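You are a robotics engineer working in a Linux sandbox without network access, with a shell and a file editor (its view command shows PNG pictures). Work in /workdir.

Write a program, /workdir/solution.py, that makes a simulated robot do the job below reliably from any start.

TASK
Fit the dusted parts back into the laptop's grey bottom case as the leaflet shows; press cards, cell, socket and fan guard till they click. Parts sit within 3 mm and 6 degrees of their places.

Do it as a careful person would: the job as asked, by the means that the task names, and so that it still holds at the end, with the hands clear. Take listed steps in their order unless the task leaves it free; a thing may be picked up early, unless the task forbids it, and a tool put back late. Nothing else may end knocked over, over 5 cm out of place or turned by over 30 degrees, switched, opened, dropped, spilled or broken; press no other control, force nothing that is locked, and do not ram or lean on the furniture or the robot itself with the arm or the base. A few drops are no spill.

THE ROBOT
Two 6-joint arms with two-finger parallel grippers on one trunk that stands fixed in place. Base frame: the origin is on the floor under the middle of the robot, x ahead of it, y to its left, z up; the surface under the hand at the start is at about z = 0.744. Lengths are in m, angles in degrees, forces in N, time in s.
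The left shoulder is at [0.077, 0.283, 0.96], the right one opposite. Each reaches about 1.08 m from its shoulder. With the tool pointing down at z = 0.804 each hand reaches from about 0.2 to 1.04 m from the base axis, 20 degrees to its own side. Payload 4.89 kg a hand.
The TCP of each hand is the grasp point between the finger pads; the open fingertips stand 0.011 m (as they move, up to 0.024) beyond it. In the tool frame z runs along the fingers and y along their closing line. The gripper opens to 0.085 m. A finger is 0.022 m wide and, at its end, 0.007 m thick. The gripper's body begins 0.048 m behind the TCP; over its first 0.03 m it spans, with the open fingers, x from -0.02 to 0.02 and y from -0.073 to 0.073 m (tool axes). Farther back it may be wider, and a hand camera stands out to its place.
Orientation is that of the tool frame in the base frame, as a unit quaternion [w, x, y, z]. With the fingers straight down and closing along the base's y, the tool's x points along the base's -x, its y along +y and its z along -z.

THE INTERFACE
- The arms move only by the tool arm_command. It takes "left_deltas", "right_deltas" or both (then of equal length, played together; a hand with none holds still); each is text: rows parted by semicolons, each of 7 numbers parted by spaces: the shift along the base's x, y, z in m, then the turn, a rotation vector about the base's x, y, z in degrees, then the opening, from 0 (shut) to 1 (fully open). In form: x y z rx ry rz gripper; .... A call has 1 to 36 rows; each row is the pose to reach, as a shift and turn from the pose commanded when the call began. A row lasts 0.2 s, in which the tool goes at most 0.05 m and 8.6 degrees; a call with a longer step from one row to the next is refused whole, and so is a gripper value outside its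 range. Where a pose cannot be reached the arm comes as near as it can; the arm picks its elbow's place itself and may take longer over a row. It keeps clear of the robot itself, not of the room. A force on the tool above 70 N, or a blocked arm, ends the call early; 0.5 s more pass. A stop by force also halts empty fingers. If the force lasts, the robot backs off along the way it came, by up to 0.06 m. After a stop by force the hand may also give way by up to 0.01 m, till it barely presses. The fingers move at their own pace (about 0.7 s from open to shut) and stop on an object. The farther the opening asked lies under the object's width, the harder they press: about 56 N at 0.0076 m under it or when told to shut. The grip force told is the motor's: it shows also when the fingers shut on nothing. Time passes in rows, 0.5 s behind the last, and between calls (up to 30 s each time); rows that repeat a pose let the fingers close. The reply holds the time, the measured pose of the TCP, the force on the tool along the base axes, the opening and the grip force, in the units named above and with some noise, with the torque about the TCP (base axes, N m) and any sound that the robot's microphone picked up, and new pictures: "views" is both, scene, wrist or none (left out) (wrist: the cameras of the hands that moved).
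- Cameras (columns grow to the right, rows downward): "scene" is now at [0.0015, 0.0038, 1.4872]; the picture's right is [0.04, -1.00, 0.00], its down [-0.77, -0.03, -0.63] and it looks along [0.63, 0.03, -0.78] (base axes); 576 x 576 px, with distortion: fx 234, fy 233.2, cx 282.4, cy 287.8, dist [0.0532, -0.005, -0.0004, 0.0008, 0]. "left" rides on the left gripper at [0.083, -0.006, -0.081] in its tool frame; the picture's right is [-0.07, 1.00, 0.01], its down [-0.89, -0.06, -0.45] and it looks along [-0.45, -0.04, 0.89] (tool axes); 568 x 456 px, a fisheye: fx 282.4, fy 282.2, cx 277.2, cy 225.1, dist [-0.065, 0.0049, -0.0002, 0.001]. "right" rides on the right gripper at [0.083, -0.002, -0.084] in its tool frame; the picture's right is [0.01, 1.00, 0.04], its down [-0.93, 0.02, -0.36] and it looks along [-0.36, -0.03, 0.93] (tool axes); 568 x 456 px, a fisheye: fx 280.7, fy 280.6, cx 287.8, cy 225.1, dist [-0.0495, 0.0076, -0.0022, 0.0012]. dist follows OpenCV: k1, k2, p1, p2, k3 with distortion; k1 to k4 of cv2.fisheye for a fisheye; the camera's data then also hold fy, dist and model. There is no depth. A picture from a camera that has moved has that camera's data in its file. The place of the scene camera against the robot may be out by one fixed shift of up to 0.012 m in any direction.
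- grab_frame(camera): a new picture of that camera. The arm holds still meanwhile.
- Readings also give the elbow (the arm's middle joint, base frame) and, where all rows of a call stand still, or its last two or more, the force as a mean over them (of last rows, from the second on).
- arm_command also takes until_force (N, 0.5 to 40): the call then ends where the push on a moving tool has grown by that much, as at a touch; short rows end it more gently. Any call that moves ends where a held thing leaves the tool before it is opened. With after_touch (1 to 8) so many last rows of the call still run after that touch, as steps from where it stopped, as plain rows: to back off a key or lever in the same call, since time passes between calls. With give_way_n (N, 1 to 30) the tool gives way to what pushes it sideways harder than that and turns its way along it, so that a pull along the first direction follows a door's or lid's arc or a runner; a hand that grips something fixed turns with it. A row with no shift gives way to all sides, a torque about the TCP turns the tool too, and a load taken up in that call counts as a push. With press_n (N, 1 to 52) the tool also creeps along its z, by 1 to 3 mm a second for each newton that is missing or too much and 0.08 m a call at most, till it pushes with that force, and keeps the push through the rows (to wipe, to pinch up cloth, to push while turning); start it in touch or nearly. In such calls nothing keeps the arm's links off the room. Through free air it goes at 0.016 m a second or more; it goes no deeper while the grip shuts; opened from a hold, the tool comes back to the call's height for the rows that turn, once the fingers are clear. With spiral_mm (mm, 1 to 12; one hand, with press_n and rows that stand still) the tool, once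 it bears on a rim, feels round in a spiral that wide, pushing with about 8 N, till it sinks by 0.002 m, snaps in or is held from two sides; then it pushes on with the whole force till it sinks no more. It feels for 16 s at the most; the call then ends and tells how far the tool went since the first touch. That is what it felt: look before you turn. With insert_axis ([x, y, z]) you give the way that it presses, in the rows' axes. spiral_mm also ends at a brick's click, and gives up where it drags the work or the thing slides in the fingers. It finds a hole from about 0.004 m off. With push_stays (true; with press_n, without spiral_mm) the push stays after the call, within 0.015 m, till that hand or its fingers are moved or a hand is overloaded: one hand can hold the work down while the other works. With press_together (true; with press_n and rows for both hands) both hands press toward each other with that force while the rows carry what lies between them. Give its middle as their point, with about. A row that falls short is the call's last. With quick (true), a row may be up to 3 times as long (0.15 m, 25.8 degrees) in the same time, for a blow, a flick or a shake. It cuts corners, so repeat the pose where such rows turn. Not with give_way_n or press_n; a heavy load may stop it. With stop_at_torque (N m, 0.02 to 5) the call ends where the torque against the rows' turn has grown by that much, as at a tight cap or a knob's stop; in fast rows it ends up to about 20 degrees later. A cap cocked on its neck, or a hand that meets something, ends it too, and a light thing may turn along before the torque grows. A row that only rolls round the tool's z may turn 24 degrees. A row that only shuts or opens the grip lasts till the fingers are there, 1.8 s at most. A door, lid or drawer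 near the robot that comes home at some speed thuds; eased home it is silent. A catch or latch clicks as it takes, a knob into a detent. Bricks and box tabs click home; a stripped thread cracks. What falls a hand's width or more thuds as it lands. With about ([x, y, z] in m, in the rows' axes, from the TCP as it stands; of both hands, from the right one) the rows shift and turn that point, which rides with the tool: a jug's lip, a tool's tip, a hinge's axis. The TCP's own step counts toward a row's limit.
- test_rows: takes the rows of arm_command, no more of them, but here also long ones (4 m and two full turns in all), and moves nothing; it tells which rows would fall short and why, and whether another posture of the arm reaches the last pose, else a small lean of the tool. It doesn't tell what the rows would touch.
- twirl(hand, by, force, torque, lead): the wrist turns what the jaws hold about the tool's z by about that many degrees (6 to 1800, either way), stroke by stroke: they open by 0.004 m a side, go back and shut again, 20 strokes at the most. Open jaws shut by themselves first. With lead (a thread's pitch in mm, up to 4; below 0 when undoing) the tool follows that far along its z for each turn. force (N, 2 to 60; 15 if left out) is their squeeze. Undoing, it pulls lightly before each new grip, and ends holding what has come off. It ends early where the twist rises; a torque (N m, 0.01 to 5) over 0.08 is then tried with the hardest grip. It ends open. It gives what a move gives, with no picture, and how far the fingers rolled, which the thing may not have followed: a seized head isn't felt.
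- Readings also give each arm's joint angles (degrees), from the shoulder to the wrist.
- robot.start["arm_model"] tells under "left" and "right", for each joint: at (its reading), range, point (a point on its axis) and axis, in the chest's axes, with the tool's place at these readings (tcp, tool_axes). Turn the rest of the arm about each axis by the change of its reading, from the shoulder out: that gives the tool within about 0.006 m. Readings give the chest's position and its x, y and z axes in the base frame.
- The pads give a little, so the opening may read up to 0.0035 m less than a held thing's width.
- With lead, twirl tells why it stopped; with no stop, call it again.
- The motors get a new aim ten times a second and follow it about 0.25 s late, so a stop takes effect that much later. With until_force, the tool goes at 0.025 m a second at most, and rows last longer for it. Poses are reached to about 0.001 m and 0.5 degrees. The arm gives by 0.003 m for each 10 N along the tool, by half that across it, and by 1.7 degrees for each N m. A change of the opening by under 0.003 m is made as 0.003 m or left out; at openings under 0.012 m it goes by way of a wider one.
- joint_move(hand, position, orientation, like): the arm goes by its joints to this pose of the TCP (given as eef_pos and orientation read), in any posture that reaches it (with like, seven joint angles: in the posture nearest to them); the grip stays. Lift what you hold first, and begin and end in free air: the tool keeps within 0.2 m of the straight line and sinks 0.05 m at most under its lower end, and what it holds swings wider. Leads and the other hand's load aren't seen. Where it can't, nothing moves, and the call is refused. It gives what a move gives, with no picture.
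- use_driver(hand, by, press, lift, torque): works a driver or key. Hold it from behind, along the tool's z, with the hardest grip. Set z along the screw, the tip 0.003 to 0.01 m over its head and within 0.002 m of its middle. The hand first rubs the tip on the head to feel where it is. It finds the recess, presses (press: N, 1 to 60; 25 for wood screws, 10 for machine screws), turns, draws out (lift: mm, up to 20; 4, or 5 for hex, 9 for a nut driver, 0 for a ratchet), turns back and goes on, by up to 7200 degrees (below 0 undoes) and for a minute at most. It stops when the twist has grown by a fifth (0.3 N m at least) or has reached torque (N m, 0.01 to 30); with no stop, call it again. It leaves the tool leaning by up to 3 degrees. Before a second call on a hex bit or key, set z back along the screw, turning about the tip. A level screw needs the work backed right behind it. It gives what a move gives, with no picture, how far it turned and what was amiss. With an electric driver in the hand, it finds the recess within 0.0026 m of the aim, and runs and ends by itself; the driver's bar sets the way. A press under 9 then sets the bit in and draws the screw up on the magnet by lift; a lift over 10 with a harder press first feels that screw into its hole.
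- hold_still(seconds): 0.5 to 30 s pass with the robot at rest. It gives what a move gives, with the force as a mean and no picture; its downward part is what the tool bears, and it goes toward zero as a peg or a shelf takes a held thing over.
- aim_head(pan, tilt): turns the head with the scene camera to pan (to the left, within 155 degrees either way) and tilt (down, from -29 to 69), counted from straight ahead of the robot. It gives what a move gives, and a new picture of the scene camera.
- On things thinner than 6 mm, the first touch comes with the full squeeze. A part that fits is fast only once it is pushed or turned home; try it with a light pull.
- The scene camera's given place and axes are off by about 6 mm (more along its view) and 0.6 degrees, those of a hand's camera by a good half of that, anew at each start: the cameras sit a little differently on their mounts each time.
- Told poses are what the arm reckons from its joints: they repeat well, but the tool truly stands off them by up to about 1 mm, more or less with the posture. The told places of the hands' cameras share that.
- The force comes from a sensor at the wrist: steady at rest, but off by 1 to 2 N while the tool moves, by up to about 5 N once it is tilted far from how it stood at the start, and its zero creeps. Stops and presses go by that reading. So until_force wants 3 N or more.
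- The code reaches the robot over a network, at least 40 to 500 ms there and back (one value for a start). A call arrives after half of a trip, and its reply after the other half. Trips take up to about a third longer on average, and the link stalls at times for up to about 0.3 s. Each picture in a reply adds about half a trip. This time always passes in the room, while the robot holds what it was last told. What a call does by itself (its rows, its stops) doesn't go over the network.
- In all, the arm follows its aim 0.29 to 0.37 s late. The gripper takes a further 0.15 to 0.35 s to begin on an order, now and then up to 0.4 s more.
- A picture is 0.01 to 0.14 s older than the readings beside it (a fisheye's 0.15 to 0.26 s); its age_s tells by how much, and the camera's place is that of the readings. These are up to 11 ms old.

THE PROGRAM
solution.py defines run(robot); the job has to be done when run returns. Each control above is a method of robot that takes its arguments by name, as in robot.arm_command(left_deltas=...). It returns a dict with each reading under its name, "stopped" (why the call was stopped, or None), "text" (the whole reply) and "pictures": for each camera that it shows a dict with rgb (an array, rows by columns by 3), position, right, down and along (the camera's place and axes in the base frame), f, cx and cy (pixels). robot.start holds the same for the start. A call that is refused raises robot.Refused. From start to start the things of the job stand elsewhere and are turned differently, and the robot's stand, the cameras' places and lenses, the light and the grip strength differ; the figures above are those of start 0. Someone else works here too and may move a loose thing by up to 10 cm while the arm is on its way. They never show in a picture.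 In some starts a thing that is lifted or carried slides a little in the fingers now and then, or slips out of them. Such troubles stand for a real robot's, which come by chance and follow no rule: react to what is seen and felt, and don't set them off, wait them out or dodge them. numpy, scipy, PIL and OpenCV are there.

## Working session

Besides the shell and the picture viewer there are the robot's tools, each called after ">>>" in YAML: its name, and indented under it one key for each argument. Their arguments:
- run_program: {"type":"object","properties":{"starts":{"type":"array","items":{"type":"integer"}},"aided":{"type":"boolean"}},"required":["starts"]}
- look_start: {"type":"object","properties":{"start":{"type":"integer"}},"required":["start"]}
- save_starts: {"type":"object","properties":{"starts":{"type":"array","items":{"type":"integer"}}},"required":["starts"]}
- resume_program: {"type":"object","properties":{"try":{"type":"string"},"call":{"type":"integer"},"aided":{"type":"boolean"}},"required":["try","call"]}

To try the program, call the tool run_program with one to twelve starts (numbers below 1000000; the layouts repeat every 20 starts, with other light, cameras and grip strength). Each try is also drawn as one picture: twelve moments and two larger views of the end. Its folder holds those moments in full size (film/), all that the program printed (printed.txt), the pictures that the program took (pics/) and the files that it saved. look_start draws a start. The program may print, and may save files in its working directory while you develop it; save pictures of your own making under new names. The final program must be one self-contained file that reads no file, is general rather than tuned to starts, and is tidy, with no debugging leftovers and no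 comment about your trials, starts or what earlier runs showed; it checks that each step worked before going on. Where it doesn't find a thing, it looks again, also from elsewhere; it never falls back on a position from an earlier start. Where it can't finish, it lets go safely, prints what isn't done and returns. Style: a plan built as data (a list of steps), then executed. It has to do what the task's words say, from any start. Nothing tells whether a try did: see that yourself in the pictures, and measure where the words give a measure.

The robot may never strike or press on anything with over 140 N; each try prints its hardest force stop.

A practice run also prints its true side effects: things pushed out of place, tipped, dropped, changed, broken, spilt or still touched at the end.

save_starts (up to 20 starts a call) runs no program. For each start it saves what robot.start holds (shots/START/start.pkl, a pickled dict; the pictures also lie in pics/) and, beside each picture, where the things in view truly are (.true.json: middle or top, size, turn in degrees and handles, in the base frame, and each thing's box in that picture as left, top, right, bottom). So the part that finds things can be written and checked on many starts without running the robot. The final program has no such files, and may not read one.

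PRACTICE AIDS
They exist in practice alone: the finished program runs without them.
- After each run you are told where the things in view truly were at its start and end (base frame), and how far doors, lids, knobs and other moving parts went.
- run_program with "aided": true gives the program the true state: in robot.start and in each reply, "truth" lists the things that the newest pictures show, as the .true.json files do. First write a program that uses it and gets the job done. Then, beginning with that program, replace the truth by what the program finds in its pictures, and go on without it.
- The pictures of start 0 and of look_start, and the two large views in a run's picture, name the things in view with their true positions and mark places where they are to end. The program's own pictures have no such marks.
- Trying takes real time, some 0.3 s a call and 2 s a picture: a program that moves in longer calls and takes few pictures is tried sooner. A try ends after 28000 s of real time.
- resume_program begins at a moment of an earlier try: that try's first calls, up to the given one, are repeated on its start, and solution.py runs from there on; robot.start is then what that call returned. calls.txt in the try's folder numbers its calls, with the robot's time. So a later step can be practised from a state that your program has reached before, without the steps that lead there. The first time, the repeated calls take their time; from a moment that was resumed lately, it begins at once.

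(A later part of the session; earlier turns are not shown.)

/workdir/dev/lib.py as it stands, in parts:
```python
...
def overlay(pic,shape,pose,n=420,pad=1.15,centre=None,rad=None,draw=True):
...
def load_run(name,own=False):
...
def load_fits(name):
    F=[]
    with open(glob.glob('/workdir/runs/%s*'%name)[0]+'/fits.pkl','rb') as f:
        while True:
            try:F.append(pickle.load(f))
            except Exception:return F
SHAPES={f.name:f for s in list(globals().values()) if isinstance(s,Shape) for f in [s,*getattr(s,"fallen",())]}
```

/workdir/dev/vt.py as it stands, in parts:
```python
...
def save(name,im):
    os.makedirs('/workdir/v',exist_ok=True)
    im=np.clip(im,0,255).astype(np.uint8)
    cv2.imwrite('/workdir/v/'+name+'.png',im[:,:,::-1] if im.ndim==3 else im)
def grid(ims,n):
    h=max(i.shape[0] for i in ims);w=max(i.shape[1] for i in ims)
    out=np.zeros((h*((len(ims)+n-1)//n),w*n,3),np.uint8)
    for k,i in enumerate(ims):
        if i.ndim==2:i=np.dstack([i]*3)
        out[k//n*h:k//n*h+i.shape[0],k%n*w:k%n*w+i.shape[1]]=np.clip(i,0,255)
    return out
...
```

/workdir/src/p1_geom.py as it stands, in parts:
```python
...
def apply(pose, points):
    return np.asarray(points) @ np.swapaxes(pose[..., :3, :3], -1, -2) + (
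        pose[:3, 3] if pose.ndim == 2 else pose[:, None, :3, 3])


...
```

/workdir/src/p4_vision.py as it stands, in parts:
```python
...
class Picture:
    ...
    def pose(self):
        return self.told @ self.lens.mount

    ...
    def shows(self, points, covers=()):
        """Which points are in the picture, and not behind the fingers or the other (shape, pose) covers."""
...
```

>>> run_program:
  starts: [100,101,102,103,104,105,106,107,108,109,110,111]

```text
start 100: the program ran to its end; ended at 1022 s after 570 calls; force stops 0; side effects: none; picture: runs/039_start100/film.png
truly, at the start (base frame, m): dusted mainboard middle [0.717, 0.294, 0.767], turned -172.0 degrees; laptop processor middle [0.631, 0.192, 0.76], turned 100.0 degrees; copper heat pipe middle [0.732, 0.393, 0.757], turned 87.0 degrees; laptop fan middle [0.648, 0.409, 0.755], turned 168.0 degrees; laptop battery middle [0.903, -0.225, 0.756], turned 92.0 degrees; laptop disk middle [0.818, -0.19, 0.763], turned 85.0 degrees; laptop speaker middle [0.724, -0.155, 0.755], turned -141.0 degrees; laptop speaker middle [0.663, -0.26, 0.755], turned -64.0 degrees; port board middle [0.815, -0.306, 0.762], turned -87.0 degrees; steel fan guard middle [0.644, 0.331, 0.759], turned 98.0 degrees; laptop memory card middle [0.641, 0.109, 0.759], turned 64.0 degrees; laptop memory card middle [0.645, 0.01, 0.759], turned 99.0 degrees; wireless card middle [0.644, -0.069, 0.759], turned 73.0 degrees; flash card middle [0.652, -0.127, 0.759], turned -93.0 degrees; charging socket middle [0.591, -0.009, 0.75], turned 18.0 degrees; yellow plug middle [0.748, -0.467, 0.75], turned -6.0 degrees
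truly, at the end (base frame, m): dusted mainboard middle [0.864, 0.056, 0.764], turned -87.0 degrees; laptop processor middle [0.883, 0.112, 0.762], turned -87.0 degrees; copper heat pipe middle [0.882, 0.159, 0.763], turned -86.0 degrees; laptop fan middle [0.858, 0.192, 0.76], turned -86.0 degrees; laptop battery middle [0.761, 0.116, 0.761], turned -87.0 degrees; laptop disk middle [0.77, -0.043, 0.764], turned -87.0 degrees; laptop speaker middle [0.722, -0.053, 0.76], turned -87.0 degrees; laptop speaker middle [0.71, 0.171, 0.76], turned -87.0 degrees; port board middle [0.857, -0.07, 0.761], turned -87.0 degrees; steel fan guard middle [0.858, 0.192, 0.763], turned -176.0 degrees; laptop memory card middle [0.897, 0.035, 0.762], turned -87.0 degrees; laptop memory card middle [0.841, 0.032, 0.762], turned -87.0 degrees; wireless card middle [0.828, 0.126, 0.762], turned -87.0 degrees; flash card middle [0.844, -0.025, 0.762], turned -87.0 degrees; clock cell middle [0.905, -0.021, 0.761], turned -171.0 degrees; charging socket middle [0.915, -0.071, 0.761], turned -87.0 degrees

start 101: the program ran to its end; ended at 1000 s after 568 calls; force stops 0; side effects: none; picture: runs/039_start101/film.png
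truly, at the start (base frame, m): dusted mainboard middle [0.663, 0.25, 0.768], turned 126.0 degrees; laptop processor middle [0.582, 0.085, 0.757], turned -75.0 degrees; copper heat pipe middle [0.674, 0.262, 0.753], turned 90.0 degrees; laptop fan middle [0.602, 0.322, 0.752], turned -91.0 degrees; laptop battery middle [0.815, -0.349, 0.753], turned 85.0 degrees; laptop disk middle [0.731, -0.282, 0.761], turned -88.0 degrees; laptop speaker middle [0.596, -0.326, 0.753], turned -5.0 degrees; laptop speaker middle [0.57, -0.371, 0.753], turned -3.0 degrees; port board middle [0.717, -0.412, 0.76], turned -86.0 degrees; steel fan guard middle [0.598, 0.223, 0.757], turned -86.0 degrees; laptop memory card middle [0.583, 0.011, 0.757], turned 90.0 degrees; laptop memory card middle [0.574, -0.084, 0.757], turned 86.0 degrees; wireless card middle [0.576, -0.172, 0.757], turned -71.0 degrees; flash card middle [0.569, -0.231, 0.757], turned -88.0 degrees; clock cell middle [0.581, 0.152, 0.757], turned 90.0 degrees; charging socket middle [0.753, -0.489, 0.747], turned -2.0 degrees
truly, at the end (base frame, m): dusted mainboard middle [0.798, -0.066, 0.762], turned -91.0 degrees; laptop processor middle [0.821, -0.011, 0.76], turned -91.0 degrees; copper heat pipe middle [0.823, 0.036, 0.76], turned -91.0 degrees; laptop fan middle [0.803, 0.069, 0.757], turned -91.0 degrees; laptop battery middle [0.701, 0.001, 0.758], turned -91.0 degrees; laptop disk middle [0.697, -0.158, 0.762], turned -91.0 degrees; laptop speaker middle [0.654, 0.06, 0.758], turned 89.0 degrees; laptop speaker middle [0.648, -0.163, 0.758], turned -91.0 degrees; port board middle [0.782, -0.191, 0.759], turned -91.0 degrees; steel fan guard middle [0.803, 0.069, 0.761], turned -91.0 degrees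; laptop memory card middle [0.829, -0.088, 0.759], turned -91.0 degrees; laptop memory card middle [0.773, -0.087, 0.759], turned -91.0 degrees; wireless card middle [0.767, 0.007, 0.759], turned -91.0 degrees; flash card middle [0.772, -0.144, 0.759], turned -92.0 degrees; clock cell middle [0.833, -0.146, 0.759], turned -170.0 degrees; charging socket middle [0.839, -0.196, 0.758], turned -91.0 degrees
The heat pipe: it has been moved.
The heat pipe: it doesn't sit right.

start 102: the program ran to its end; ended at 1210 s after 608 calls; force stops 0; side effects: none; picture: runs/039_start102/film.png
truly, at the start (base frame, m): dusted mainboard middle [0.777, 0.366, 0.76], turned -152.0 degrees; laptop processor middle [0.674, 0.169, 0.749], turned 109.0 degrees; copper heat pipe middle [0.77, 0.345, 0.746], turned -80.0 degrees; laptop fan middle [0.688, 0.41, 0.744], turned -140.0 degrees; laptop battery middle [0.935, -0.288, 0.745], turned 93.0 degrees; laptop disk middle [0.777, -0.211, 0.751], turned 112.0 degrees; laptop speaker middle [0.754, -0.354, 0.745], turned 126.0 degrees; laptop speaker middle [0.67, -0.26, 0.745], turned -35.0 degrees; port board middle [0.828, -0.349, 0.752], turned -8.0 degrees; steel fan guard middle [0.694, 0.308, 0.749], turned 82.0 degrees; laptop memory card middle [0.674, 0.096, 0.749], turned -75.0 degrees; laptop memory card middle [0.67, -0.007, 0.749], turned -125.0 degrees; wireless card middle [0.679, -0.088, 0.749], turned 78.0 degrees; flash card middle [0.674, -0.155, 0.749], turned -79.0 degrees; clock cell middle [0.673, 0.231, 0.749], turned 79.0 degrees; charging socket middle [0.701, -0.355, 0.745], turned -154.0 degrees
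truly, at the end (base frame, m): dusted mainboard middle [0.897, 0.02, 0.754], turned -90.0 degrees; laptop processor middle [0.919, 0.074, 0.752], turned -90.0 degrees; copper heat pipe middle [0.92, 0.121, 0.752], turned -90.0 degrees; laptop fan middle [0.899, 0.155, 0.749], turned -90.0 degrees; laptop battery middle [0.799, 0.086, 0.75], turned -90.0 degrees; laptop disk middle [0.796, -0.072, 0.754], turned -90.0 degrees; laptop speaker middle [0.747, -0.079, 0.75], turned 90.0 degrees; laptop speaker middle [0.751, 0.144, 0.75], turned -91.0 degrees; port board middle [0.883, -0.105, 0.751], turned -90.0 degrees; steel fan guard middle [0.899, 0.155, 0.753], turned -1.0 degrees; laptop memory card middle [0.929, -0.002, 0.751], turned -91.0 degrees; laptop memory card middle [0.873, -0.002, 0.751], turned -90.0 degrees; wireless card middle [0.865, 0.092, 0.751], turned -90.0 degrees; flash card middle [0.872, -0.059, 0.751], turned -91.0 degrees; clock cell middle [0.933, -0.059, 0.751], turned 177.0 degrees; blue plug middle [0.652, -0.567, 0.738], turned 35.0 degrees

start 103: the program ran to its end; ended at 998 s after 519 calls; force stops 0; side effects: none; picture: runs/039_start103/film.png
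truly, at the start (base frame, m): dusted mainboard middle [0.764, 0.004, 0.767], turned 84.0 degrees; laptop processor middle [0.655, -0.051, 0.756], turned -105.0 degrees; copper heat pipe middle [0.773, 0.12, 0.753], turned -90.0 degrees; laptop fan middle [0.701, 0.191, 0.751], turned -85.0 degrees; laptop battery middle [0.875, -0.516, 0.752], turned 85.0 degrees; laptop disk middle [0.793, -0.472, 0.76], turned 89.0 degrees; laptop speaker middle [0.709, -0.419, 0.752], turned 127.0 degrees; laptop speaker middle [0.677, -0.563, 0.752], turned 3.0 degrees; port board middle [0.766, -0.592, 0.758], turned 25.0 degrees; steel fan guard middle [0.687, 0.078, 0.756], turned 79.0 degrees; laptop memory card middle [0.658, -0.137, 0.756], turned 119.0 degrees; laptop memory card middle [0.654, -0.235, 0.756], turned 78.0 degrees; wireless card middle [0.642, -0.311, 0.756], turned -85.0 degrees; flash card middle [0.639, -0.377, 0.756], turned -75.0 degrees; clock cell middle [0.664, 0.008, 0.756], turned 82.0 degrees; charging socket middle [0.648, -0.531, 0.752], turned 94.0 degrees
truly, at the end (base frame, m): dusted mainboard middle [0.873, -0.221, 0.761], turned -94.0 degrees; laptop processor middle [0.898, -0.167, 0.759], turned -94.0 degrees; copper heat pipe middle [0.903, -0.12, 0.759], turned -94.0 degrees; laptop fan middle [0.883, -0.084, 0.756], turned -94.0 degrees; laptop battery middle [0.778, -0.147, 0.757], turned -94.0 degrees; laptop disk middle [0.766, -0.307, 0.761], turned -93.0 degrees; laptop speaker middle [0.716, -0.31, 0.757], turned 86.0 degrees; laptop speaker middle [0.734, -0.086, 0.757], turned 86.0 degrees; port board middle [0.85, -0.344, 0.758], turned -94.0 degrees; steel fan guard middle [0.883, -0.084, 0.76], turned 86.0 degrees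; laptop memory card middle [0.903, -0.245, 0.758], turned -93.0 degrees; laptop memory card middle [0.847, -0.241, 0.758], turned -94.0 degrees; wireless card middle [0.846, -0.147, 0.758], turned -94.0 degrees; flash card middle [0.844, -0.298, 0.758], turned -93.0 degrees; clock cell middle [0.905, -0.302, 0.758], turned 85.0 degrees; charging socket middle [0.907, -0.352, 0.757], turned -94.0 degrees
The processor: it doesn't sit right.

start 104: the program ran to its end; ended at 1049 s after 546 calls; force stops 0; side effects: none; picture: runs/039_start104/film.png
truly, at the start (base frame, m): dusted mainboard middle [0.855, 0.288, 0.773], turned 135.0 degrees; laptop processor middle [0.607, 0.157, 0.764], turned 91.0 degrees; copper heat pipe middle [0.711, 0.331, 0.761], turned -88.0 degrees; laptop fan middle [0.622, 0.401, 0.759], turned -163.0 degrees; laptop battery middle [0.886, -0.295, 0.76], turned 88.0 degrees; laptop disk middle [0.773, -0.268, 0.767], turned 96.0 degrees; laptop speaker middle [0.668, -0.192, 0.759], turned 91.0 degrees; laptop speaker middle [0.63, -0.342, 0.759], turned -85.0 degrees; port board middle [0.781, -0.358, 0.767], turned 100.0 degrees; steel fan guard middle [0.625, 0.292, 0.763], turned -81.0 degrees; laptop memory card middle [0.611, 0.077, 0.763], turned 101.0 degrees; laptop memory card middle [0.621, -0.024, 0.763], turned 88.0 degrees; wireless card middle [0.62, -0.102, 0.763], turned -107.0 degrees; flash card middle [0.619, -0.165, 0.763], turned 90.0 degrees; clock cell middle [0.61, 0.215, 0.763], turned -108.0 degrees; charging socket middle [0.634, -0.248, 0.76], turned 134.0 degrees
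truly, at the end (base frame, m): dusted mainboard middle [0.84, 0.01, 0.768], turned -88.0 degrees; laptop processor middle [0.86, 0.066, 0.766], turned -88.0 degrees; copper heat pipe middle [0.859, 0.113, 0.767], turned -88.0 degrees; laptop fan middle [0.836, 0.146, 0.764], turned -88.0 degrees; laptop battery middle [0.738, 0.073, 0.765], turned -88.0 degrees; laptop disk middle [0.742, -0.086, 0.768], turned -88.0 degrees; laptop speaker middle [0.689, 0.13, 0.764], turned 92.0 degrees; laptop speaker middle [0.693, -0.095, 0.764], turned -88.0 degrees; port board middle [0.829, -0.115, 0.766], turned -88.0 degrees; steel fan guard middle [0.836, 0.146, 0.768], turned -88.0 degrees; laptop memory card middle [0.873, -0.011, 0.766], turned -88.0 degrees; laptop memory card middle [0.817, -0.013, 0.766], turned -88.0 degrees; wireless card middle [0.806, 0.081, 0.766], turned -89.0 degrees; flash card middle [0.818, -0.07, 0.766], turned -88.0 degrees; clock cell middle [0.879, -0.068, 0.766], turned -22.0 degrees; charging socket middle [0.887, -0.117, 0.765], turned -89.0 degrees

start 105: the program ran to its end; ended at 1054 s after 561 calls; force stops 0; side effects: none; picture: runs/039_start105/film.png
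truly, at the start (base frame, m): dusted mainboard middle [0.955, 0.2, 0.768], turned 136.0 degrees; laptop processor middle [0.699, 0.074, 0.759], turned 93.0 degrees; copper heat pipe middle [0.791, 0.23, 0.756], turned 77.0 degrees; laptop fan middle [0.696, 0.293, 0.754], turned 154.0 degrees; laptop battery middle [0.967, -0.342, 0.755], turned 110.0 degrees; laptop disk middle [0.851, -0.31, 0.762], turned 97.0 degrees; laptop speaker middle [0.731, -0.443, 0.754], turned 45.0 degrees; laptop speaker middle [0.8, -0.392, 0.754], turned 122.0 degrees; port board middle [0.883, -0.449, 0.76], turned 138.0 degrees; steel fan guard middle [0.702, 0.208, 0.758], turned 94.0 degrees; laptop memory card middle [0.701, -0.007, 0.758], turned 83.0 degrees; laptop memory card middle [0.707, -0.11, 0.758], turned 84.0 degrees; wireless card middle [0.718, -0.187, 0.758], turned 85.0 degrees; flash card middle [0.723, -0.247, 0.758], turned -57.0 degrees; clock cell middle [0.692, 0.131, 0.758], turned -99.0 degrees; charging socket middle [0.706, -0.345, 0.755], turned 167.0 degrees
truly, at the end (base frame, m): dusted mainboard middle [0.926, -0.063, 0.763], turned -86.0 degrees; laptop processor middle [0.943, -0.006, 0.761], turned -86.0 degrees; copper heat pipe middle [0.942, 0.041, 0.761], turned -87.0 degrees; laptop fan middle [0.919, 0.072, 0.759], turned -86.0 degrees; laptop battery middle [0.823, -0.005, 0.76], turned -86.0 degrees; laptop disk middle [0.834, -0.164, 0.763], turned -86.0 degrees; laptop speaker middle [0.77, 0.049, 0.759], turned 95.0 degrees; laptop speaker middle [0.786, -0.174, 0.759], turned -86.0 degrees; port board middle [0.922, -0.189, 0.76], turned -86.0 degrees; steel fan guard middle [0.919, 0.072, 0.762], turned 94.0 degrees; laptop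 memory card middle [0.96, -0.082, 0.761], turned -86.0 degrees; laptop memory card middle [0.904, -0.087, 0.761], turned -86.0 degrees; wireless card middle [0.889, 0.006, 0.761], turned -86.0 degrees; flash card middle [0.908, -0.144, 0.761], turned -86.0 degrees; clock cell middle [0.969, -0.139, 0.76], turned -13.0 degrees; charging socket middle [0.979, -0.189, 0.76], turned -85.0 degrees
The fan: it has been moved.

start 106: the program ran to its end; ended at 1153 s after 566 calls; force stops 0; side effects: none; picture: runs/039_start106/film.png
truly, at the start (base frame, m): dusted mainboard middle [0.689, 0.214, 0.761], turned -83.0 degrees; laptop processor middle [0.671, 0.092, 0.751], turned 90.0 degrees; copper heat pipe middle [0.772, 0.215, 0.745], turned -85.0 degrees; laptop fan middle [0.771, 0.355, 0.746], turned -15.0 degrees; laptop battery middle [0.978, -0.301, 0.748], turned 92.0 degrees; laptop disk middle [0.872, -0.288, 0.755], turned -35.0 degrees; laptop speaker middle [0.764, -0.324, 0.747], turned -22.0 degrees; laptop speaker middle [0.794, -0.392, 0.747], turned -97.0 degrees; port board middle [0.868, -0.387, 0.754], turned 39.0 degrees; laptop memory card middle [0.684, 0.019, 0.751], turned 109.0 degrees; laptop memory card middle [0.689, -0.083, 0.751], turned -77.0 degrees; wireless card middle [0.705, -0.164, 0.751], turned -86.0 degrees; flash card middle [0.708, -0.219, 0.751], turned -86.0 degrees; charging socket middle [0.742, -0.359, 0.747], turned -97.0 degrees
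truly, at the end (base frame, m): dusted mainboard middle [0.91, -0.027, 0.756], turned -83.0 degrees; laptop processor middle [0.925, 0.03, 0.754], turned -83.0 degrees; copper heat pipe middle [0.92, 0.077, 0.754], turned -83.0 degrees; laptop fan middle [0.895, 0.108, 0.751], turned -83.0 degrees; laptop battery middle [0.803, 0.026, 0.753], turned -83.0 degrees; laptop disk middle [0.822, -0.132, 0.756], turned -83.0 degrees; laptop speaker middle [0.774, -0.144, 0.752], turned -83.0 degrees; laptop speaker middle [0.749, 0.078, 0.752], turned -83.0 degrees; port board middle [0.912, -0.153, 0.753], turned -83.0 degrees; steel fan guard middle [0.895, 0.108, 0.755], turned -173.0 degrees; laptop memory card middle [0.944, -0.045, 0.754], turned -83.0 degrees; laptop memory card middle [0.888, -0.052, 0.754], turned -84.0 degrees; wireless card middle [0.869, 0.041, 0.754], turned -83.0 degrees; flash card middle [0.895, -0.108, 0.754], turned -84.0 degrees; clock cell middle [0.956, -0.101, 0.753], turned -170.0 degrees; charging socket middle [0.968, -0.15, 0.753], turned -84.0 degrees

start 107: the program ran to its end; ended at 1151 s after 581 calls; force stops 0; side effects: none; picture: runs/039_start107/film.png
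truly, at the start (base frame, m): dusted mainboard middle [0.82, 0.325, 0.775], turned 98.0 degrees; laptop processor middle [0.682, 0.122, 0.764], turned 76.0 degrees; laptop fan middle [0.695, 0.327, 0.759], turned -102.0 degrees; laptop battery middle [0.926, -0.313, 0.76], turned -84.0 degrees; laptop disk middle [0.811, -0.319, 0.768], turned -176.0 degrees; laptop speaker middle [0.715, -0.403, 0.76], turned -47.0 degrees; laptop speaker middle [0.677, -0.282, 0.76], turned 13.0 degrees; port board middle [0.805, -0.397, 0.767], turned 74.0 degrees; steel fan guard middle [0.699, 0.25, 0.764], turned -94.0 degrees; laptop memory card middle [0.676, 0.033, 0.764], turned 88.0 degrees; laptop memory card middle [0.68, -0.06, 0.764], turned -87.0 degrees; wireless card middle [0.67, -0.139, 0.764], turned -99.0 degrees; flash card middle [0.672, -0.209, 0.764], turned -67.0 degrees; clock cell middle [0.678, 0.178, 0.764], turned -79.0 degrees; charging socket middle [0.65, -0.365, 0.76], turned 130.0 degrees; blue work tray middle [0.806, -0.025, 0.757], turned -91.0 degrees
truly, at the end (base frame, m): dusted mainboard middle [0.898, -0.039, 0.769], turned -91.0 degrees; copper heat pipe middle [0.923, 0.063, 0.767], turned -92.0 degrees; laptop fan middle [0.904, 0.096, 0.764], turned -91.0 degrees; laptop battery middle [0.801, 0.029, 0.765], turned -91.0 degrees; laptop disk middle [0.796, -0.131, 0.769], turned -91.0 degrees; laptop speaker middle [0.747, -0.136, 0.765], turned -91.0 degrees; laptop speaker middle [0.754, 0.088, 0.765], turned 89.0 degrees; port board middle [0.882, -0.165, 0.766], turned -91.0 degrees; steel fan guard middle [0.904, 0.096, 0.768], turned -91.0 degrees; laptop memory card middle [0.929, -0.061, 0.767], turned -91.0 degrees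; laptop memory card middle [0.873, -0.06, 0.767], turned -91.0 degrees; wireless card middle [0.867, 0.034, 0.767], turned -92.0 degrees; flash card middle [0.872, -0.117, 0.767], turned -91.0 degrees; clock cell middle [0.933, -0.119, 0.766], turned -68.0 degrees; blue plug middle [0.66, -0.521, 0.753], turned -38.0 degrees; red plug middle [0.691, -0.573, 0.754], turned -1.0 degrees
The mainboard: stopped in row 20 (left hand): the held thing left the tool; the commanded pose is now the measured one.
The heat pipe: stopped in row 15 (left hand): the held thing left the tool; the commanded pose is now the measured one.
The socket: stopped in row 8 (right hand): the held thing left the tool; the commanded pose is now the measured one.

start 108: the program ran to its end; ended at 1133 s after 635 calls; force stops 0; side effects: none; picture: runs/039_start108/film.png
truly, at the start (base frame, m): dusted mainboard middle [0.793, 0.16, 0.758], turned -14.0 degrees; laptop processor middle [0.627, 0.051, 0.748], turned 70.0 degrees; copper heat pipe middle [0.751, 0.215, 0.744], turned 85.0 degrees; laptop fan middle [0.68, 0.268, 0.743], turned -111.0 degrees; laptop battery middle [0.841, -0.391, 0.744], turned 84.0 degrees; laptop disk middle [0.73, -0.336, 0.751], turned -48.0 degrees; laptop speaker middle [0.627, -0.404, 0.743], turned 164.0 degrees; laptop speaker middle [0.594, -0.452, 0.743], turned 12.0 degrees; port board middle [0.722, -0.462, 0.75], turned 115.0 degrees; steel fan guard middle [0.66, 0.182, 0.747], turned 82.0 degrees; laptop memory card middle [0.622, -0.023, 0.747], turned -109.0 degrees; laptop memory card middle [0.611, -0.124, 0.747], turned 87.0 degrees; wireless card middle [0.607, -0.21, 0.747], turned -87.0 degrees; flash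 card middle [0.605, -0.271, 0.747], turned -84.0 degrees; clock cell middle [0.635, 0.111, 0.747], turned 79.0 degrees; charging socket middle [0.559, -0.144, 0.738], turned 90.0 degrees
truly, at the end (base frame, m): dusted mainboard middle [0.838, -0.12, 0.752], turned -95.0 degrees; laptop processor middle [0.865, -0.067, 0.75], turned -95.0 degrees; copper heat pipe middle [0.87, -0.019, 0.75], turned -96.0 degrees; laptop fan middle [0.851, 0.016, 0.748], turned -95.0 degrees; laptop battery middle [0.745, -0.044, 0.749], turned -95.0 degrees; laptop disk middle [0.729, -0.202, 0.752], turned -95.0 degrees; laptop speaker middle [0.702, 0.018, 0.748], turned -96.0 degrees; laptop speaker middle [0.68, -0.205, 0.748], turned 84.0 degrees; port board middle [0.811, -0.242, 0.749], turned -97.0 degrees; steel fan guard middle [0.851, 0.016, 0.751], turned 85.0 degrees; laptop memory card middle [0.868, -0.145, 0.75], turned -95.0 degrees; laptop memory card middle [0.812, -0.139, 0.75], turned -96.0 degrees; wireless card middle [0.813, -0.045, 0.75], turned -95.0 degrees; flash card middle [0.807, -0.196, 0.75], turned -95.0 degrees; clock cell middle [0.867, -0.202, 0.749], turned 91.0 degrees; charging socket middle [0.868, -0.252, 0.749], turned -96.0 degrees
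The battery: stopped in row 19 (right hand): the held thing left the tool; the commanded pose is now the measured one.
The speaker: stopped in row 22 (right hand): the held thing left the tool; the commanded pose is now the measured one.
The speaker: it has been moved.

start 109: the program ran to its end; ended at 1010 s after 539 calls; force stops 0; side effects: none; picture: runs/039_start109/film.png
truly, at the start (base frame, m): dusted mainboard middle [0.868, 0.349, 0.765], turned -76.0 degrees; laptop processor middle [0.598, 0.178, 0.758], turned -112.0 degrees; copper heat pipe middle [0.698, 0.348, 0.754], turned -89.0 degrees; laptop fan middle [0.615, 0.418, 0.753], turned 120.0 degrees; laptop battery middle [0.856, -0.28, 0.754], turned 89.0 degrees; laptop disk middle [0.757, -0.204, 0.761], turned -179.0 degrees; laptop speaker middle [0.607, -0.258, 0.753], turned 106.0 degrees; laptop speaker middle [0.681, -0.334, 0.753], turned 119.0 degrees; port board middle [0.753, -0.333, 0.76], turned -89.0 degrees; steel fan guard middle [0.612, 0.308, 0.757], turned -97.0 degrees; laptop memory card middle [0.599, 0.091, 0.757], turned -95.0 degrees; laptop memory card middle [0.597, -0.002, 0.757], turned 74.0 degrees; wireless card middle [0.601, -0.083, 0.757], turned 65.0 degrees; flash card middle [0.606, -0.148, 0.757], turned -112.0 degrees; clock cell middle [0.594, 0.232, 0.757], turned -69.0 degrees; charging socket middle [0.638, -0.32, 0.754], turned 99.0 degrees
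truly, at the end (base frame, m): dusted mainboard middle [0.819, 0.025, 0.762], turned -89.0 degrees; laptop processor middle [0.84, 0.081, 0.76], turned -89.0 degrees; copper heat pipe middle [0.841, 0.128, 0.76], turned -89.0 degrees; laptop fan middle [0.819, 0.162, 0.758], turned -89.0 degrees; laptop battery middle [0.719, 0.09, 0.759], turned -89.0 degrees; laptop disk middle [0.72, -0.069, 0.762], turned -89.0 degrees; laptop speaker middle [0.671, 0.147, 0.758], turned 91.0 degrees; laptop speaker middle [0.671, -0.076, 0.758], turned 91.0 degrees; port board middle [0.806, -0.1, 0.759], turned -89.0 degrees; steel fan guard middle [0.819, 0.162, 0.761], turned -89.0 degrees; laptop memory card middle [0.852, 0.003, 0.76], turned -89.0 degrees; laptop memory card middle [0.796, 0.003, 0.76], turned -89.0 degrees; wireless card middle [0.786, 0.096, 0.76], turned -89.0 degrees; flash card middle [0.796, -0.054, 0.76], turned -90.0 degrees; clock cell middle [0.857, -0.054, 0.759], turned -157.0 degrees; charging socket middle [0.864, -0.103, 0.759], turned -90.0 degrees

start 110: the program ran to its end; ended at 1044 s after 525 calls; force stops 0; side effects: none; picture: runs/039_start110/film.png
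truly, at the start (base frame, m): dusted mainboard middle [0.775, 0.26, 0.762], turned -145.0 degrees; laptop processor middle [0.61, 0.052, 0.751], turned -109.0 degrees; copper heat pipe middle [0.71, 0.232, 0.748], turned -97.0 degrees; laptop fan middle [0.622, 0.286, 0.746], turned -20.0 degrees; laptop battery middle [0.871, -0.36, 0.747], turned 93.0 degrees; laptop disk middle [0.752, -0.34, 0.754], turned 66.0 degrees; laptop speaker middle [0.671, -0.311, 0.746], turned -70.0 degrees; laptop speaker middle [0.634, -0.458, 0.746], turned -44.0 degrees; port board middle [0.774, -0.439, 0.754], turned -107.0 degrees; steel fan guard middle [0.622, 0.195, 0.75], turned -89.0 degrees; laptop memory card middle [0.611, -0.021, 0.75], turned 86.0 degrees; laptop memory card middle [0.613, -0.124, 0.75], turned -86.0 degrees; wireless card middle [0.613, -0.205, 0.75], turned -84.0 degrees; flash card middle [0.619, -0.26, 0.75], turned 93.0 degrees; clock cell middle [0.608, 0.119, 0.75], turned -63.0 degrees; charging socket middle [0.62, -0.371, 0.747], turned -173.0 degrees
truly, at the end (base frame, m): dusted mainboard middle [0.833, -0.091, 0.755], turned -89.0 degrees; laptop processor middle [0.855, -0.035, 0.753], turned -89.0 degrees; copper heat pipe middle [0.855, 0.012, 0.754], turned -89.0 degrees; laptop fan middle [0.833, 0.046, 0.751], turned -89.0 degrees; laptop battery middle [0.733, -0.026, 0.752], turned -89.0 degrees; laptop disk middle [0.735, -0.185, 0.755], turned -89.0 degrees; laptop speaker middle [0.684, 0.032, 0.751], turned -89.0 degrees; laptop speaker middle [0.686, -0.193, 0.751], turned -89.0 degrees; port board middle [0.822, -0.215, 0.753], turned -89.0 degrees; steel fan guard middle [0.833, 0.046, 0.755], turned -89.0 degrees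; laptop memory card middle [0.866, -0.112, 0.753], turned -89.0 degrees; laptop memory card middle [0.81, -0.113, 0.753], turned -89.0 degrees; wireless card middle [0.8, -0.019, 0.753], turned -89.0 degrees; flash card middle [0.811, -0.17, 0.753], turned -89.0 degrees; clock cell middle [0.872, -0.169, 0.753], turned 47.0 degrees; charging socket middle [0.879, -0.218, 0.752], turned -89.0 degrees

start 111: the program ran to its end; ended at 1053 s after 541 calls; force stops 0; side effects: none; picture: runs/039_start111/film.png
truly, at the start (base frame, m): dusted mainboard middle [0.698, 0.266, 0.775], turned 143.0 degrees; laptop processor middle [0.519, 0.072, 0.764], turned -99.0 degrees; copper heat pipe middle [0.618, 0.243, 0.761], turned -88.0 degrees; laptop fan middle [0.505, 0.301, 0.759], turned -175.0 degrees; laptop battery middle [0.781, -0.374, 0.76], turned 97.0 degrees; laptop disk middle [0.682, -0.311, 0.768], turned 111.0 degrees; laptop speaker middle [0.533, -0.403, 0.76], turned -46.0 degrees; laptop speaker middle [0.599, -0.283, 0.76], turned 100.0 degrees; port board middle [0.688, -0.437, 0.767], turned -88.0 degrees; steel fan guard middle [0.531, 0.203, 0.764], turned -89.0 degrees; laptop memory card middle [0.52, -0.016, 0.764], turned -95.0 degrees; laptop memory card middle [0.522, -0.108, 0.764], turned 80.0 degrees; wireless card middle [0.529, -0.189, 0.764], turned 62.0 degrees; flash card middle [0.534, -0.249, 0.764], turned -82.0 degrees; clock cell middle [0.516, 0.128, 0.764], turned -104.0 degrees; charging socket middle [0.597, -0.356, 0.76], turned -134.0 degrees
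truly, at the end (base frame, m): dusted mainboard middle [0.747, -0.077, 0.769], turned -88.0 degrees; laptop processor middle [0.767, -0.022, 0.767], turned -88.0 degrees; copper heat pipe middle [0.766, 0.025, 0.767], turned -88.0 degrees; laptop fan middle [0.743, 0.059, 0.764], turned -88.0 degrees; laptop battery middle [0.645, -0.014, 0.765], turned -88.0 degrees; laptop disk middle [0.65, -0.173, 0.769], turned -88.0 degrees; laptop speaker middle [0.596, 0.042, 0.765], turned -88.0 degrees; laptop speaker middle [0.601, -0.183, 0.765], turned 92.0 degrees; port board middle [0.736, -0.202, 0.766], turned -88.0 degrees; steel fan guard middle [0.743, 0.059, 0.768], turned -88.0 degrees; laptop memory card middle [0.78, -0.098, 0.766], turned -88.0 degrees; laptop memory card middle [0.724, -0.1, 0.766], turned -88.0 degrees; wireless card middle [0.712, -0.007, 0.766], turned -88.0 degrees; flash card middle [0.726, -0.157, 0.766], turned -88.0 degrees; clock cell middle [0.787, -0.155, 0.766], turned -115.0 degrees; charging socket middle [0.794, -0.205, 0.765], turned -88.0 degrees
```

```bash
cd /workdir; ls runs/039_start107 runs/039_start107/film; ls runs/039_start107/pics | tail -5; cd dev; python lg.py 039 bad; du -sh ../runs; df -h /workdir | tail -1
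```

```text
runs/039_start107:
calls.txt
film
film.png
fits.pkl
log.txt
pics
pics.pkl
printed.txt
solution.py
state_0.pkl
state_1.pkl
state_10.pkl
state_11.pkl
state_12.pkl
state_13.pkl
state_14.pkl
state_15.pkl
state_2.pkl
state_3.pkl
state_4.pkl
state_5.pkl
state_6.pkl
state_7.pkl
state_8.pkl
state_9.pkl
state_p.pkl
texts.txt

runs/039_start107/film:
00_0s.png
01_48s.png
02_83s.png
03_136s.png
04_205s.png
05_289s.png
06_363s.png
07_501s.png
08_687s.png
09_894s.png
10_991s.png
11_1151s.png
629_right.png
631_right.json
631_right.png
633_right.json
633_right.png
== 039_start100 16 fitted 1000 s
== 039_start101 16 fitted 978 s
heat pi : see#76 54/54 @[-408 -81 -7] tilt 9 l w14 slide -8 stand0.7 pick#78(-0.2 -0.1 0.3)s37 **it has been moved** see#80 59/35 @[-315 -81 -7] tilt 10 l w14 stand0.7 v0.2 chec#86(-0.4 -0.8 0.2 r-3,2,1)s53 **it doesn't sit right** see#88 50/50 @[-89 73 1] t=450
== 039_start102 18 fitted 1199 s
== 039_start103 16 fitted 975 s
process : see#38 64/40 @[-143 -177 3] r w35 lean -24 v1.2 chec#44(-0.4 -0.4 1.5)s56 **it doesn't sit right** see#46 49/49 @[-44 72 6] t=254
== 039_start104 16 fitted 1024 s
== 039_start105 16 fitted 1032 s
mainboa : see#30 67/14 @[-250 97 7] l w26 lean -16 RELAY b46.0 see#34 62/15 @[-22 -57 5] r w26 lean -4 seat#38(-1.0 -0.2 -0.0) v0.8 chec#40(0.5 -0.1 0.4) t=233
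fan : see#50 81/18 @[-360 -155 -5] l w54 lean 8 pick#54(-0.5 1.2 -0.1)s6 **it has been moved** see#56 81/17 @[-358 -119 -4] l w54 lean 8 v0.1 chec#64(0.1 0.2 0.4) t=377
== 039_start106 16 fitted 1127 s
== 039_start107 16 fitted 1126 s
mainboa : see#30 68/13 @[-351 -35 9] l w26 lean 4 ** 20 (left hand): the held t** see#34 59/14 @[-122 1 6] tilt 1 l w26 lean 4 v0.2 chec#40(-0.3 -0.1 0.3) t=226
heat pi : see#68 14/13 see#70 55/55 see#72 62/54 @[-373 -11 -5] l w14 lean 32 stand2.5 ** 15 (left hand): the held t** see#76 64/40 @[-310 -87 -2] l w62 lean 24 slide -4 stand1.7 in_h#80(-0.0 0.1 -1.2) seat#80(-1.0 -0.1 0.1) v-0.1 chec#82(0.4 0.8 -0.8)s57 t=487
socket : see#124 84/30 @[ 342 -191 -4] r w18 slide 4 ** 8 (right hand): the held t** see#128 87/64 @[ 314 -134 -5] r w18 slide 4 v1.1 chec#134(0.8 0.5 1.7 r3,-1,1) snap@10/2 t=900
== 039_start108 16 fitted 1111 s
battery : see#134 73/31 @[282 79 -4] r w54 ** 19 (right hand): the held ** see#138 69/26 @[105 -11 16] tilt 13 r w54 v0.9 chec#144(-0.1 -0.1 0.7) t=847
speaker : see#146 68/65 @[ 366 -161 -3] r w56 ** 22 (right hand): the held ** see#150 77/67 ..3 more.. see#159 63/37 @[ 315 -132 -3] r w56 pick#161(0.2 0.1 0.3)s38 **it has been moved** see#163 61/61 see#165 71/47 @[387 -75 -3] tilt 3 r w56 slide -4 in_h#169(0.1 -1.0 -0.0)s53 v0.9 chec#171(-0.1 0.3 0.8 r3,-0,-1) t=982
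== 039_start109 16 fitted 987 s
== 039_start110 16 fitted 1019 s
== 039_start111 16 fitted 1028 s
13G	../runs
/dev/vda        252G   15G   67G  18% /
```

View /workdir/runs/039_start107/film.png

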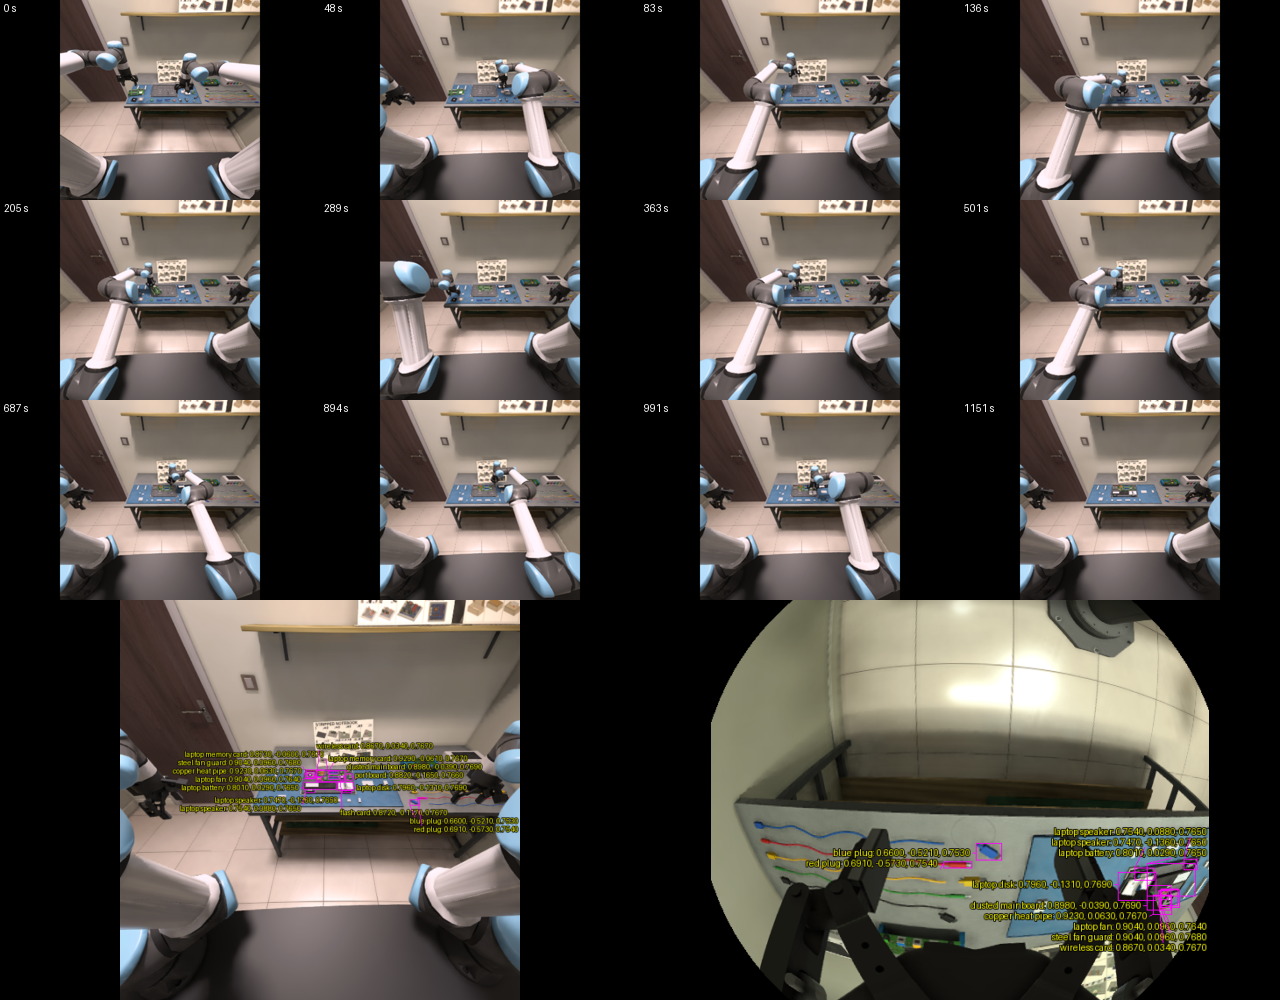

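```bash
cd /workdir; ls runs/039_start107/pics | tr '\n' ' ' | cut -c1-900; echo; cat runs/039_start107/pics/633_right.json | tr -d ' \n' | cut -c1-600; echo; cd dev; sed -n '/STATE 15/,$p' ../runs/039_start102/log.txt | grep -v " mv " | cut -c1-130 | head -50
```

```text
000_left.json 000_left.png 000_right.json 000_right.png 000_scene.json 000_scene.png 001_left.json 001_left.png 002_right.json 002_right.png 006_right.json 006_right.png 008_right.json 008_right.png 011_right.json 011_right.png 013_right.json 013_right.png 016_right.json 016_right.png 018_right.json 018_right.png 021_right.json 021_right.png 023_right.json 023_right.png 026_right.json 026_right.png 028_right.json 028_right.png 031_right.json 031_right.png 033_right.json 033_right.png 037_right.json 037_right.png 040_right.json 040_right.png 047_left.json 047_left.png 049_left.json 049_left.png 052_left.json 052_left.png 054_left.json 054_left.png 057_left.json 057_left.png 059_left.json 059_left.png 062_left.json 062_left.png 064_left.json 064_left.png 067_left.json 067_left.png 069_left.json 069_left.png 072_left.json 072_left.png 074_left.json 074_left.png 077_left.json 077_left.png 07

{"position":[0.8123,0.0411,0.9187],"right":[-0.0037,0.9897,0.1438],"down":[0.6744,-0.1037,0.7311],"along":[0.7384,0.0996,-0.667],"f":296.5,"cx":286.0,"cy":229.0,"fy":296.4,"dist":[-0.1021,0.0192,-0.0011,0.0012],"model":"fisheye","age_s":0.203}

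 STATE 15 call 571
  fit seat mainboard pics [176, 177, 178, 179] moved 0.08 -0.35 -0.00 -0.00 0.00 0.01 score 0.62 n 1277
  fit review heat pipe pics [176, 177, 178, 179] moved 0.70 -0.34 0.28 0.54 0.11 0.41 score 0.64 n 464
  fit seat case pics [176, 177, 178, 179] moved -0.03 -0.08 -0.04 -0.00 0.00 0.00 score 0.55 n 1456
  fit review port board pics [176, 177, 178, 179] moved -0.07 0.45 0.08 -0.28 0.07 -0.26 score 0.66 n 527
  fit seat case pics [176, 177, 178, 179] moved -0.00 0.00 -0.04 -0.00 0.00 -0.00 score 0.55 n 1456
  fit review disk pics [176, 177, 178, 179] moved -0.40 0.32 0.23 0.10 -0.04 0.08 score 0.86 n 328
  fit seat case pics [176, 177, 178, 179] moved 0.00 -0.00 -0.04 -0.00 0.00 0.00 score 0.55 n 1456
  fit review battery pics [176, 177, 178, 179] moved -0.07 0.46 0.29 -0.23 -0.38 -0.26 score 0.65 n 355
  fit seat case pics [176, 177, 178, 179] moved 0.00 0.00 -0.04 -0.00 0.00 -0.00 score 0.55 n 1456
  fit review speaker pics [176, 177, 178, 179] moved 1.30 0.23 4.24 1.43 -4.57 -0.74 score 0.76 n 174
  fit seat case pics [176, 177, 178, 179] moved -0.00 -0.00 -0.04 -0.00 0.00 0.00 score 0.55 n 1456
  fit review speaker pics [176, 177, 178, 179] moved -0.60 0.31 3.18 -0.57 2.22 -0.74 score 0.72 n 174
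  measure speaker pics [180, 181] at [751.3 144.5 745.1] yaw -90.8 tilt 3.8 e 0.69 c 0.94
  measure speaker pics [180, 181] at [764.4 165.6 745.7] yaw 89.4 tilt 0.0 e 0.34 c 0.46
  measure speaker pics [180, 181] at [759.4 188.4 737.6] yaw 179.7 tilt 0.0 e 0.30 c 0.43
  measure speaker, on its side pics [180, 181] at [744.7 131.4 738.3] yaw -90.4 tilt 17.0 e 0.61 c 0.98
  measure speaker, on its side pics [180, 181] at [820.  165.2 739.9] yaw -90.7 tilt 2.5 e 0.69 c 0.97
  measure speaker, on its side pics [180, 181] at [743.9 144.1 736. ] yaw -88.1 tilt 15.9 e 0.54 c 0.96
  measure speaker, upside down pics [180, 181] at [764.4 135.5 744.8] yaw -90.1 tilt 0.0 e 0.52 c 0.88
  measure speaker, upside down pics [180, 181] at [816.4 183.3 746.6] yaw 179.6 tilt 6.2 e 0.56 c 0.97
  measure speaker, upside down pics [180, 181] at [817.7 124.8 744.7] yaw -89.9 tilt 21.5 e 0.60 c 0.94
 FIND speaker at [-112.  -96.    1.] tilt 4
 FIT_PART speaker True t=1163
 STATE 14 call 583
  measure speaker pics [182, 183] at [748.5 -79.5 745.1] yaw 89.3 tilt 5.7 e 0.73 c 0.96
  measure speaker pics [182, 183] at [ 737.9 -121.3  744.8] yaw 64.7 tilt 0.0 e 0.19 c 0.73
  measure speaker pics [182, 183] at [792.  -25.1 740.4] yaw -5.3 tilt 25.8 e 0.41 c 0.42
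  measure speaker, on its side pics [182, 183] at [ 797.7 -121.4  736.1] yaw -178.5 tilt 19.9 e 0.75 c 0.98
  measure speaker, on its side pics [182, 183] at [ 783.4 -121.1  736.7] yaw -1.8 tilt 19.9 e 0.72 c 0.97
  measure speaker, on its side pics [182, 183] at [ 758.2 -129.2  731.3] yaw -179.9 tilt 0.0 e 0.45 c 0.93
  measure speaker, upside down pics [182, 183] at [ 758.4 -126.9  735.7] yaw -0.3 tilt 0.0 e 0.38 c 0.86
  measure speaker, upside down pics [182, 183] at [ 740.4 -103.2  745.5] yaw -95.6 tilt 11.3 e 0.37 c 0.80
  measure speaker, upside down pics [182, 183] at [ 778.7 -122.8  739. ] yaw 3.7 tilt 15.8 e 0.34 c 0.78
 FIND speaker at [112. -98.   1.] tilt 6
 CHOOSE r w56 lean 0 slide 0
  fit pick speaker pics [184, 185] moved 0.14 -0.02 -0.37 0.45 0.03 -0.20 score 0.61 n 348
  fit in_hand speaker pics [186, 187] moved -0.06 -0.55 -0.05 -4.01 0.27 -0.27 score 0.47 n 308
  fit seat case pics [186, 187] moved 0.00 0.36 -0.01 0.00 0.00 0.00 score 0.59 n 218
  fit seat case pics [188, 189] moved 0.09 0.02 -0.02 0.00 0.00 0.01 score 0.59 n 292
  fit check speaker pics [188, 189] moved -0.32 0.27 0.31 3.14 -0.81 -0.05 score 0.64 n 348
 FIT_PART speaker True t=1205
 STATE 15 call 607
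```

```bash
cd /workdir/dev; cat > t36.py <<'E'
from lib import *
run=sys.argv[1];P=load_run(run);ims=[]
for a in sys.argv[2:]:
    who,name,n=a.split(':')
    c=[f for f in load_fits(run) if f[0].startswith(who) and f[1]==name.replace('_',' ') and f[2][0][0]==int(n)]
    for f in (c if who!='measure' else [max(c,key=lambda f:f[3])]):
        for k,T in f[2]:
            s=SHAPES[f[1]];p=P[k]
            if p.shows(apply(p.pose@T,s.edge_points)).any():
                im=overlay(p,s,p.pose@T,int(os.environ.get('N',400)),1.3);cv2.putText(im,'%s %d'%(a,k),(4,14),0,.5,(255,255,0));ims.append(im)
save('a',grid(ims,4))
E
python t36.py 039_start102 review:speaker:176 measure:speaker:182 check:speaker:188; cp ../v/a.png ../v/b.png; python t36.py 039_start103 check:processor:44 measure:processor:46; cp ../v/a.png ../v/c.png;  python t36.py 039_start101 check:heat_pipe:86 measure:heat_pipe:76; python -c "
import cv2,numpy as np
cv2.imwrite('/workdir/v/a.png',np.vstack([cv2.imread('/workdir/v/%s.png'%k) for k in 'bca']))"
```

```text
(no output)
```

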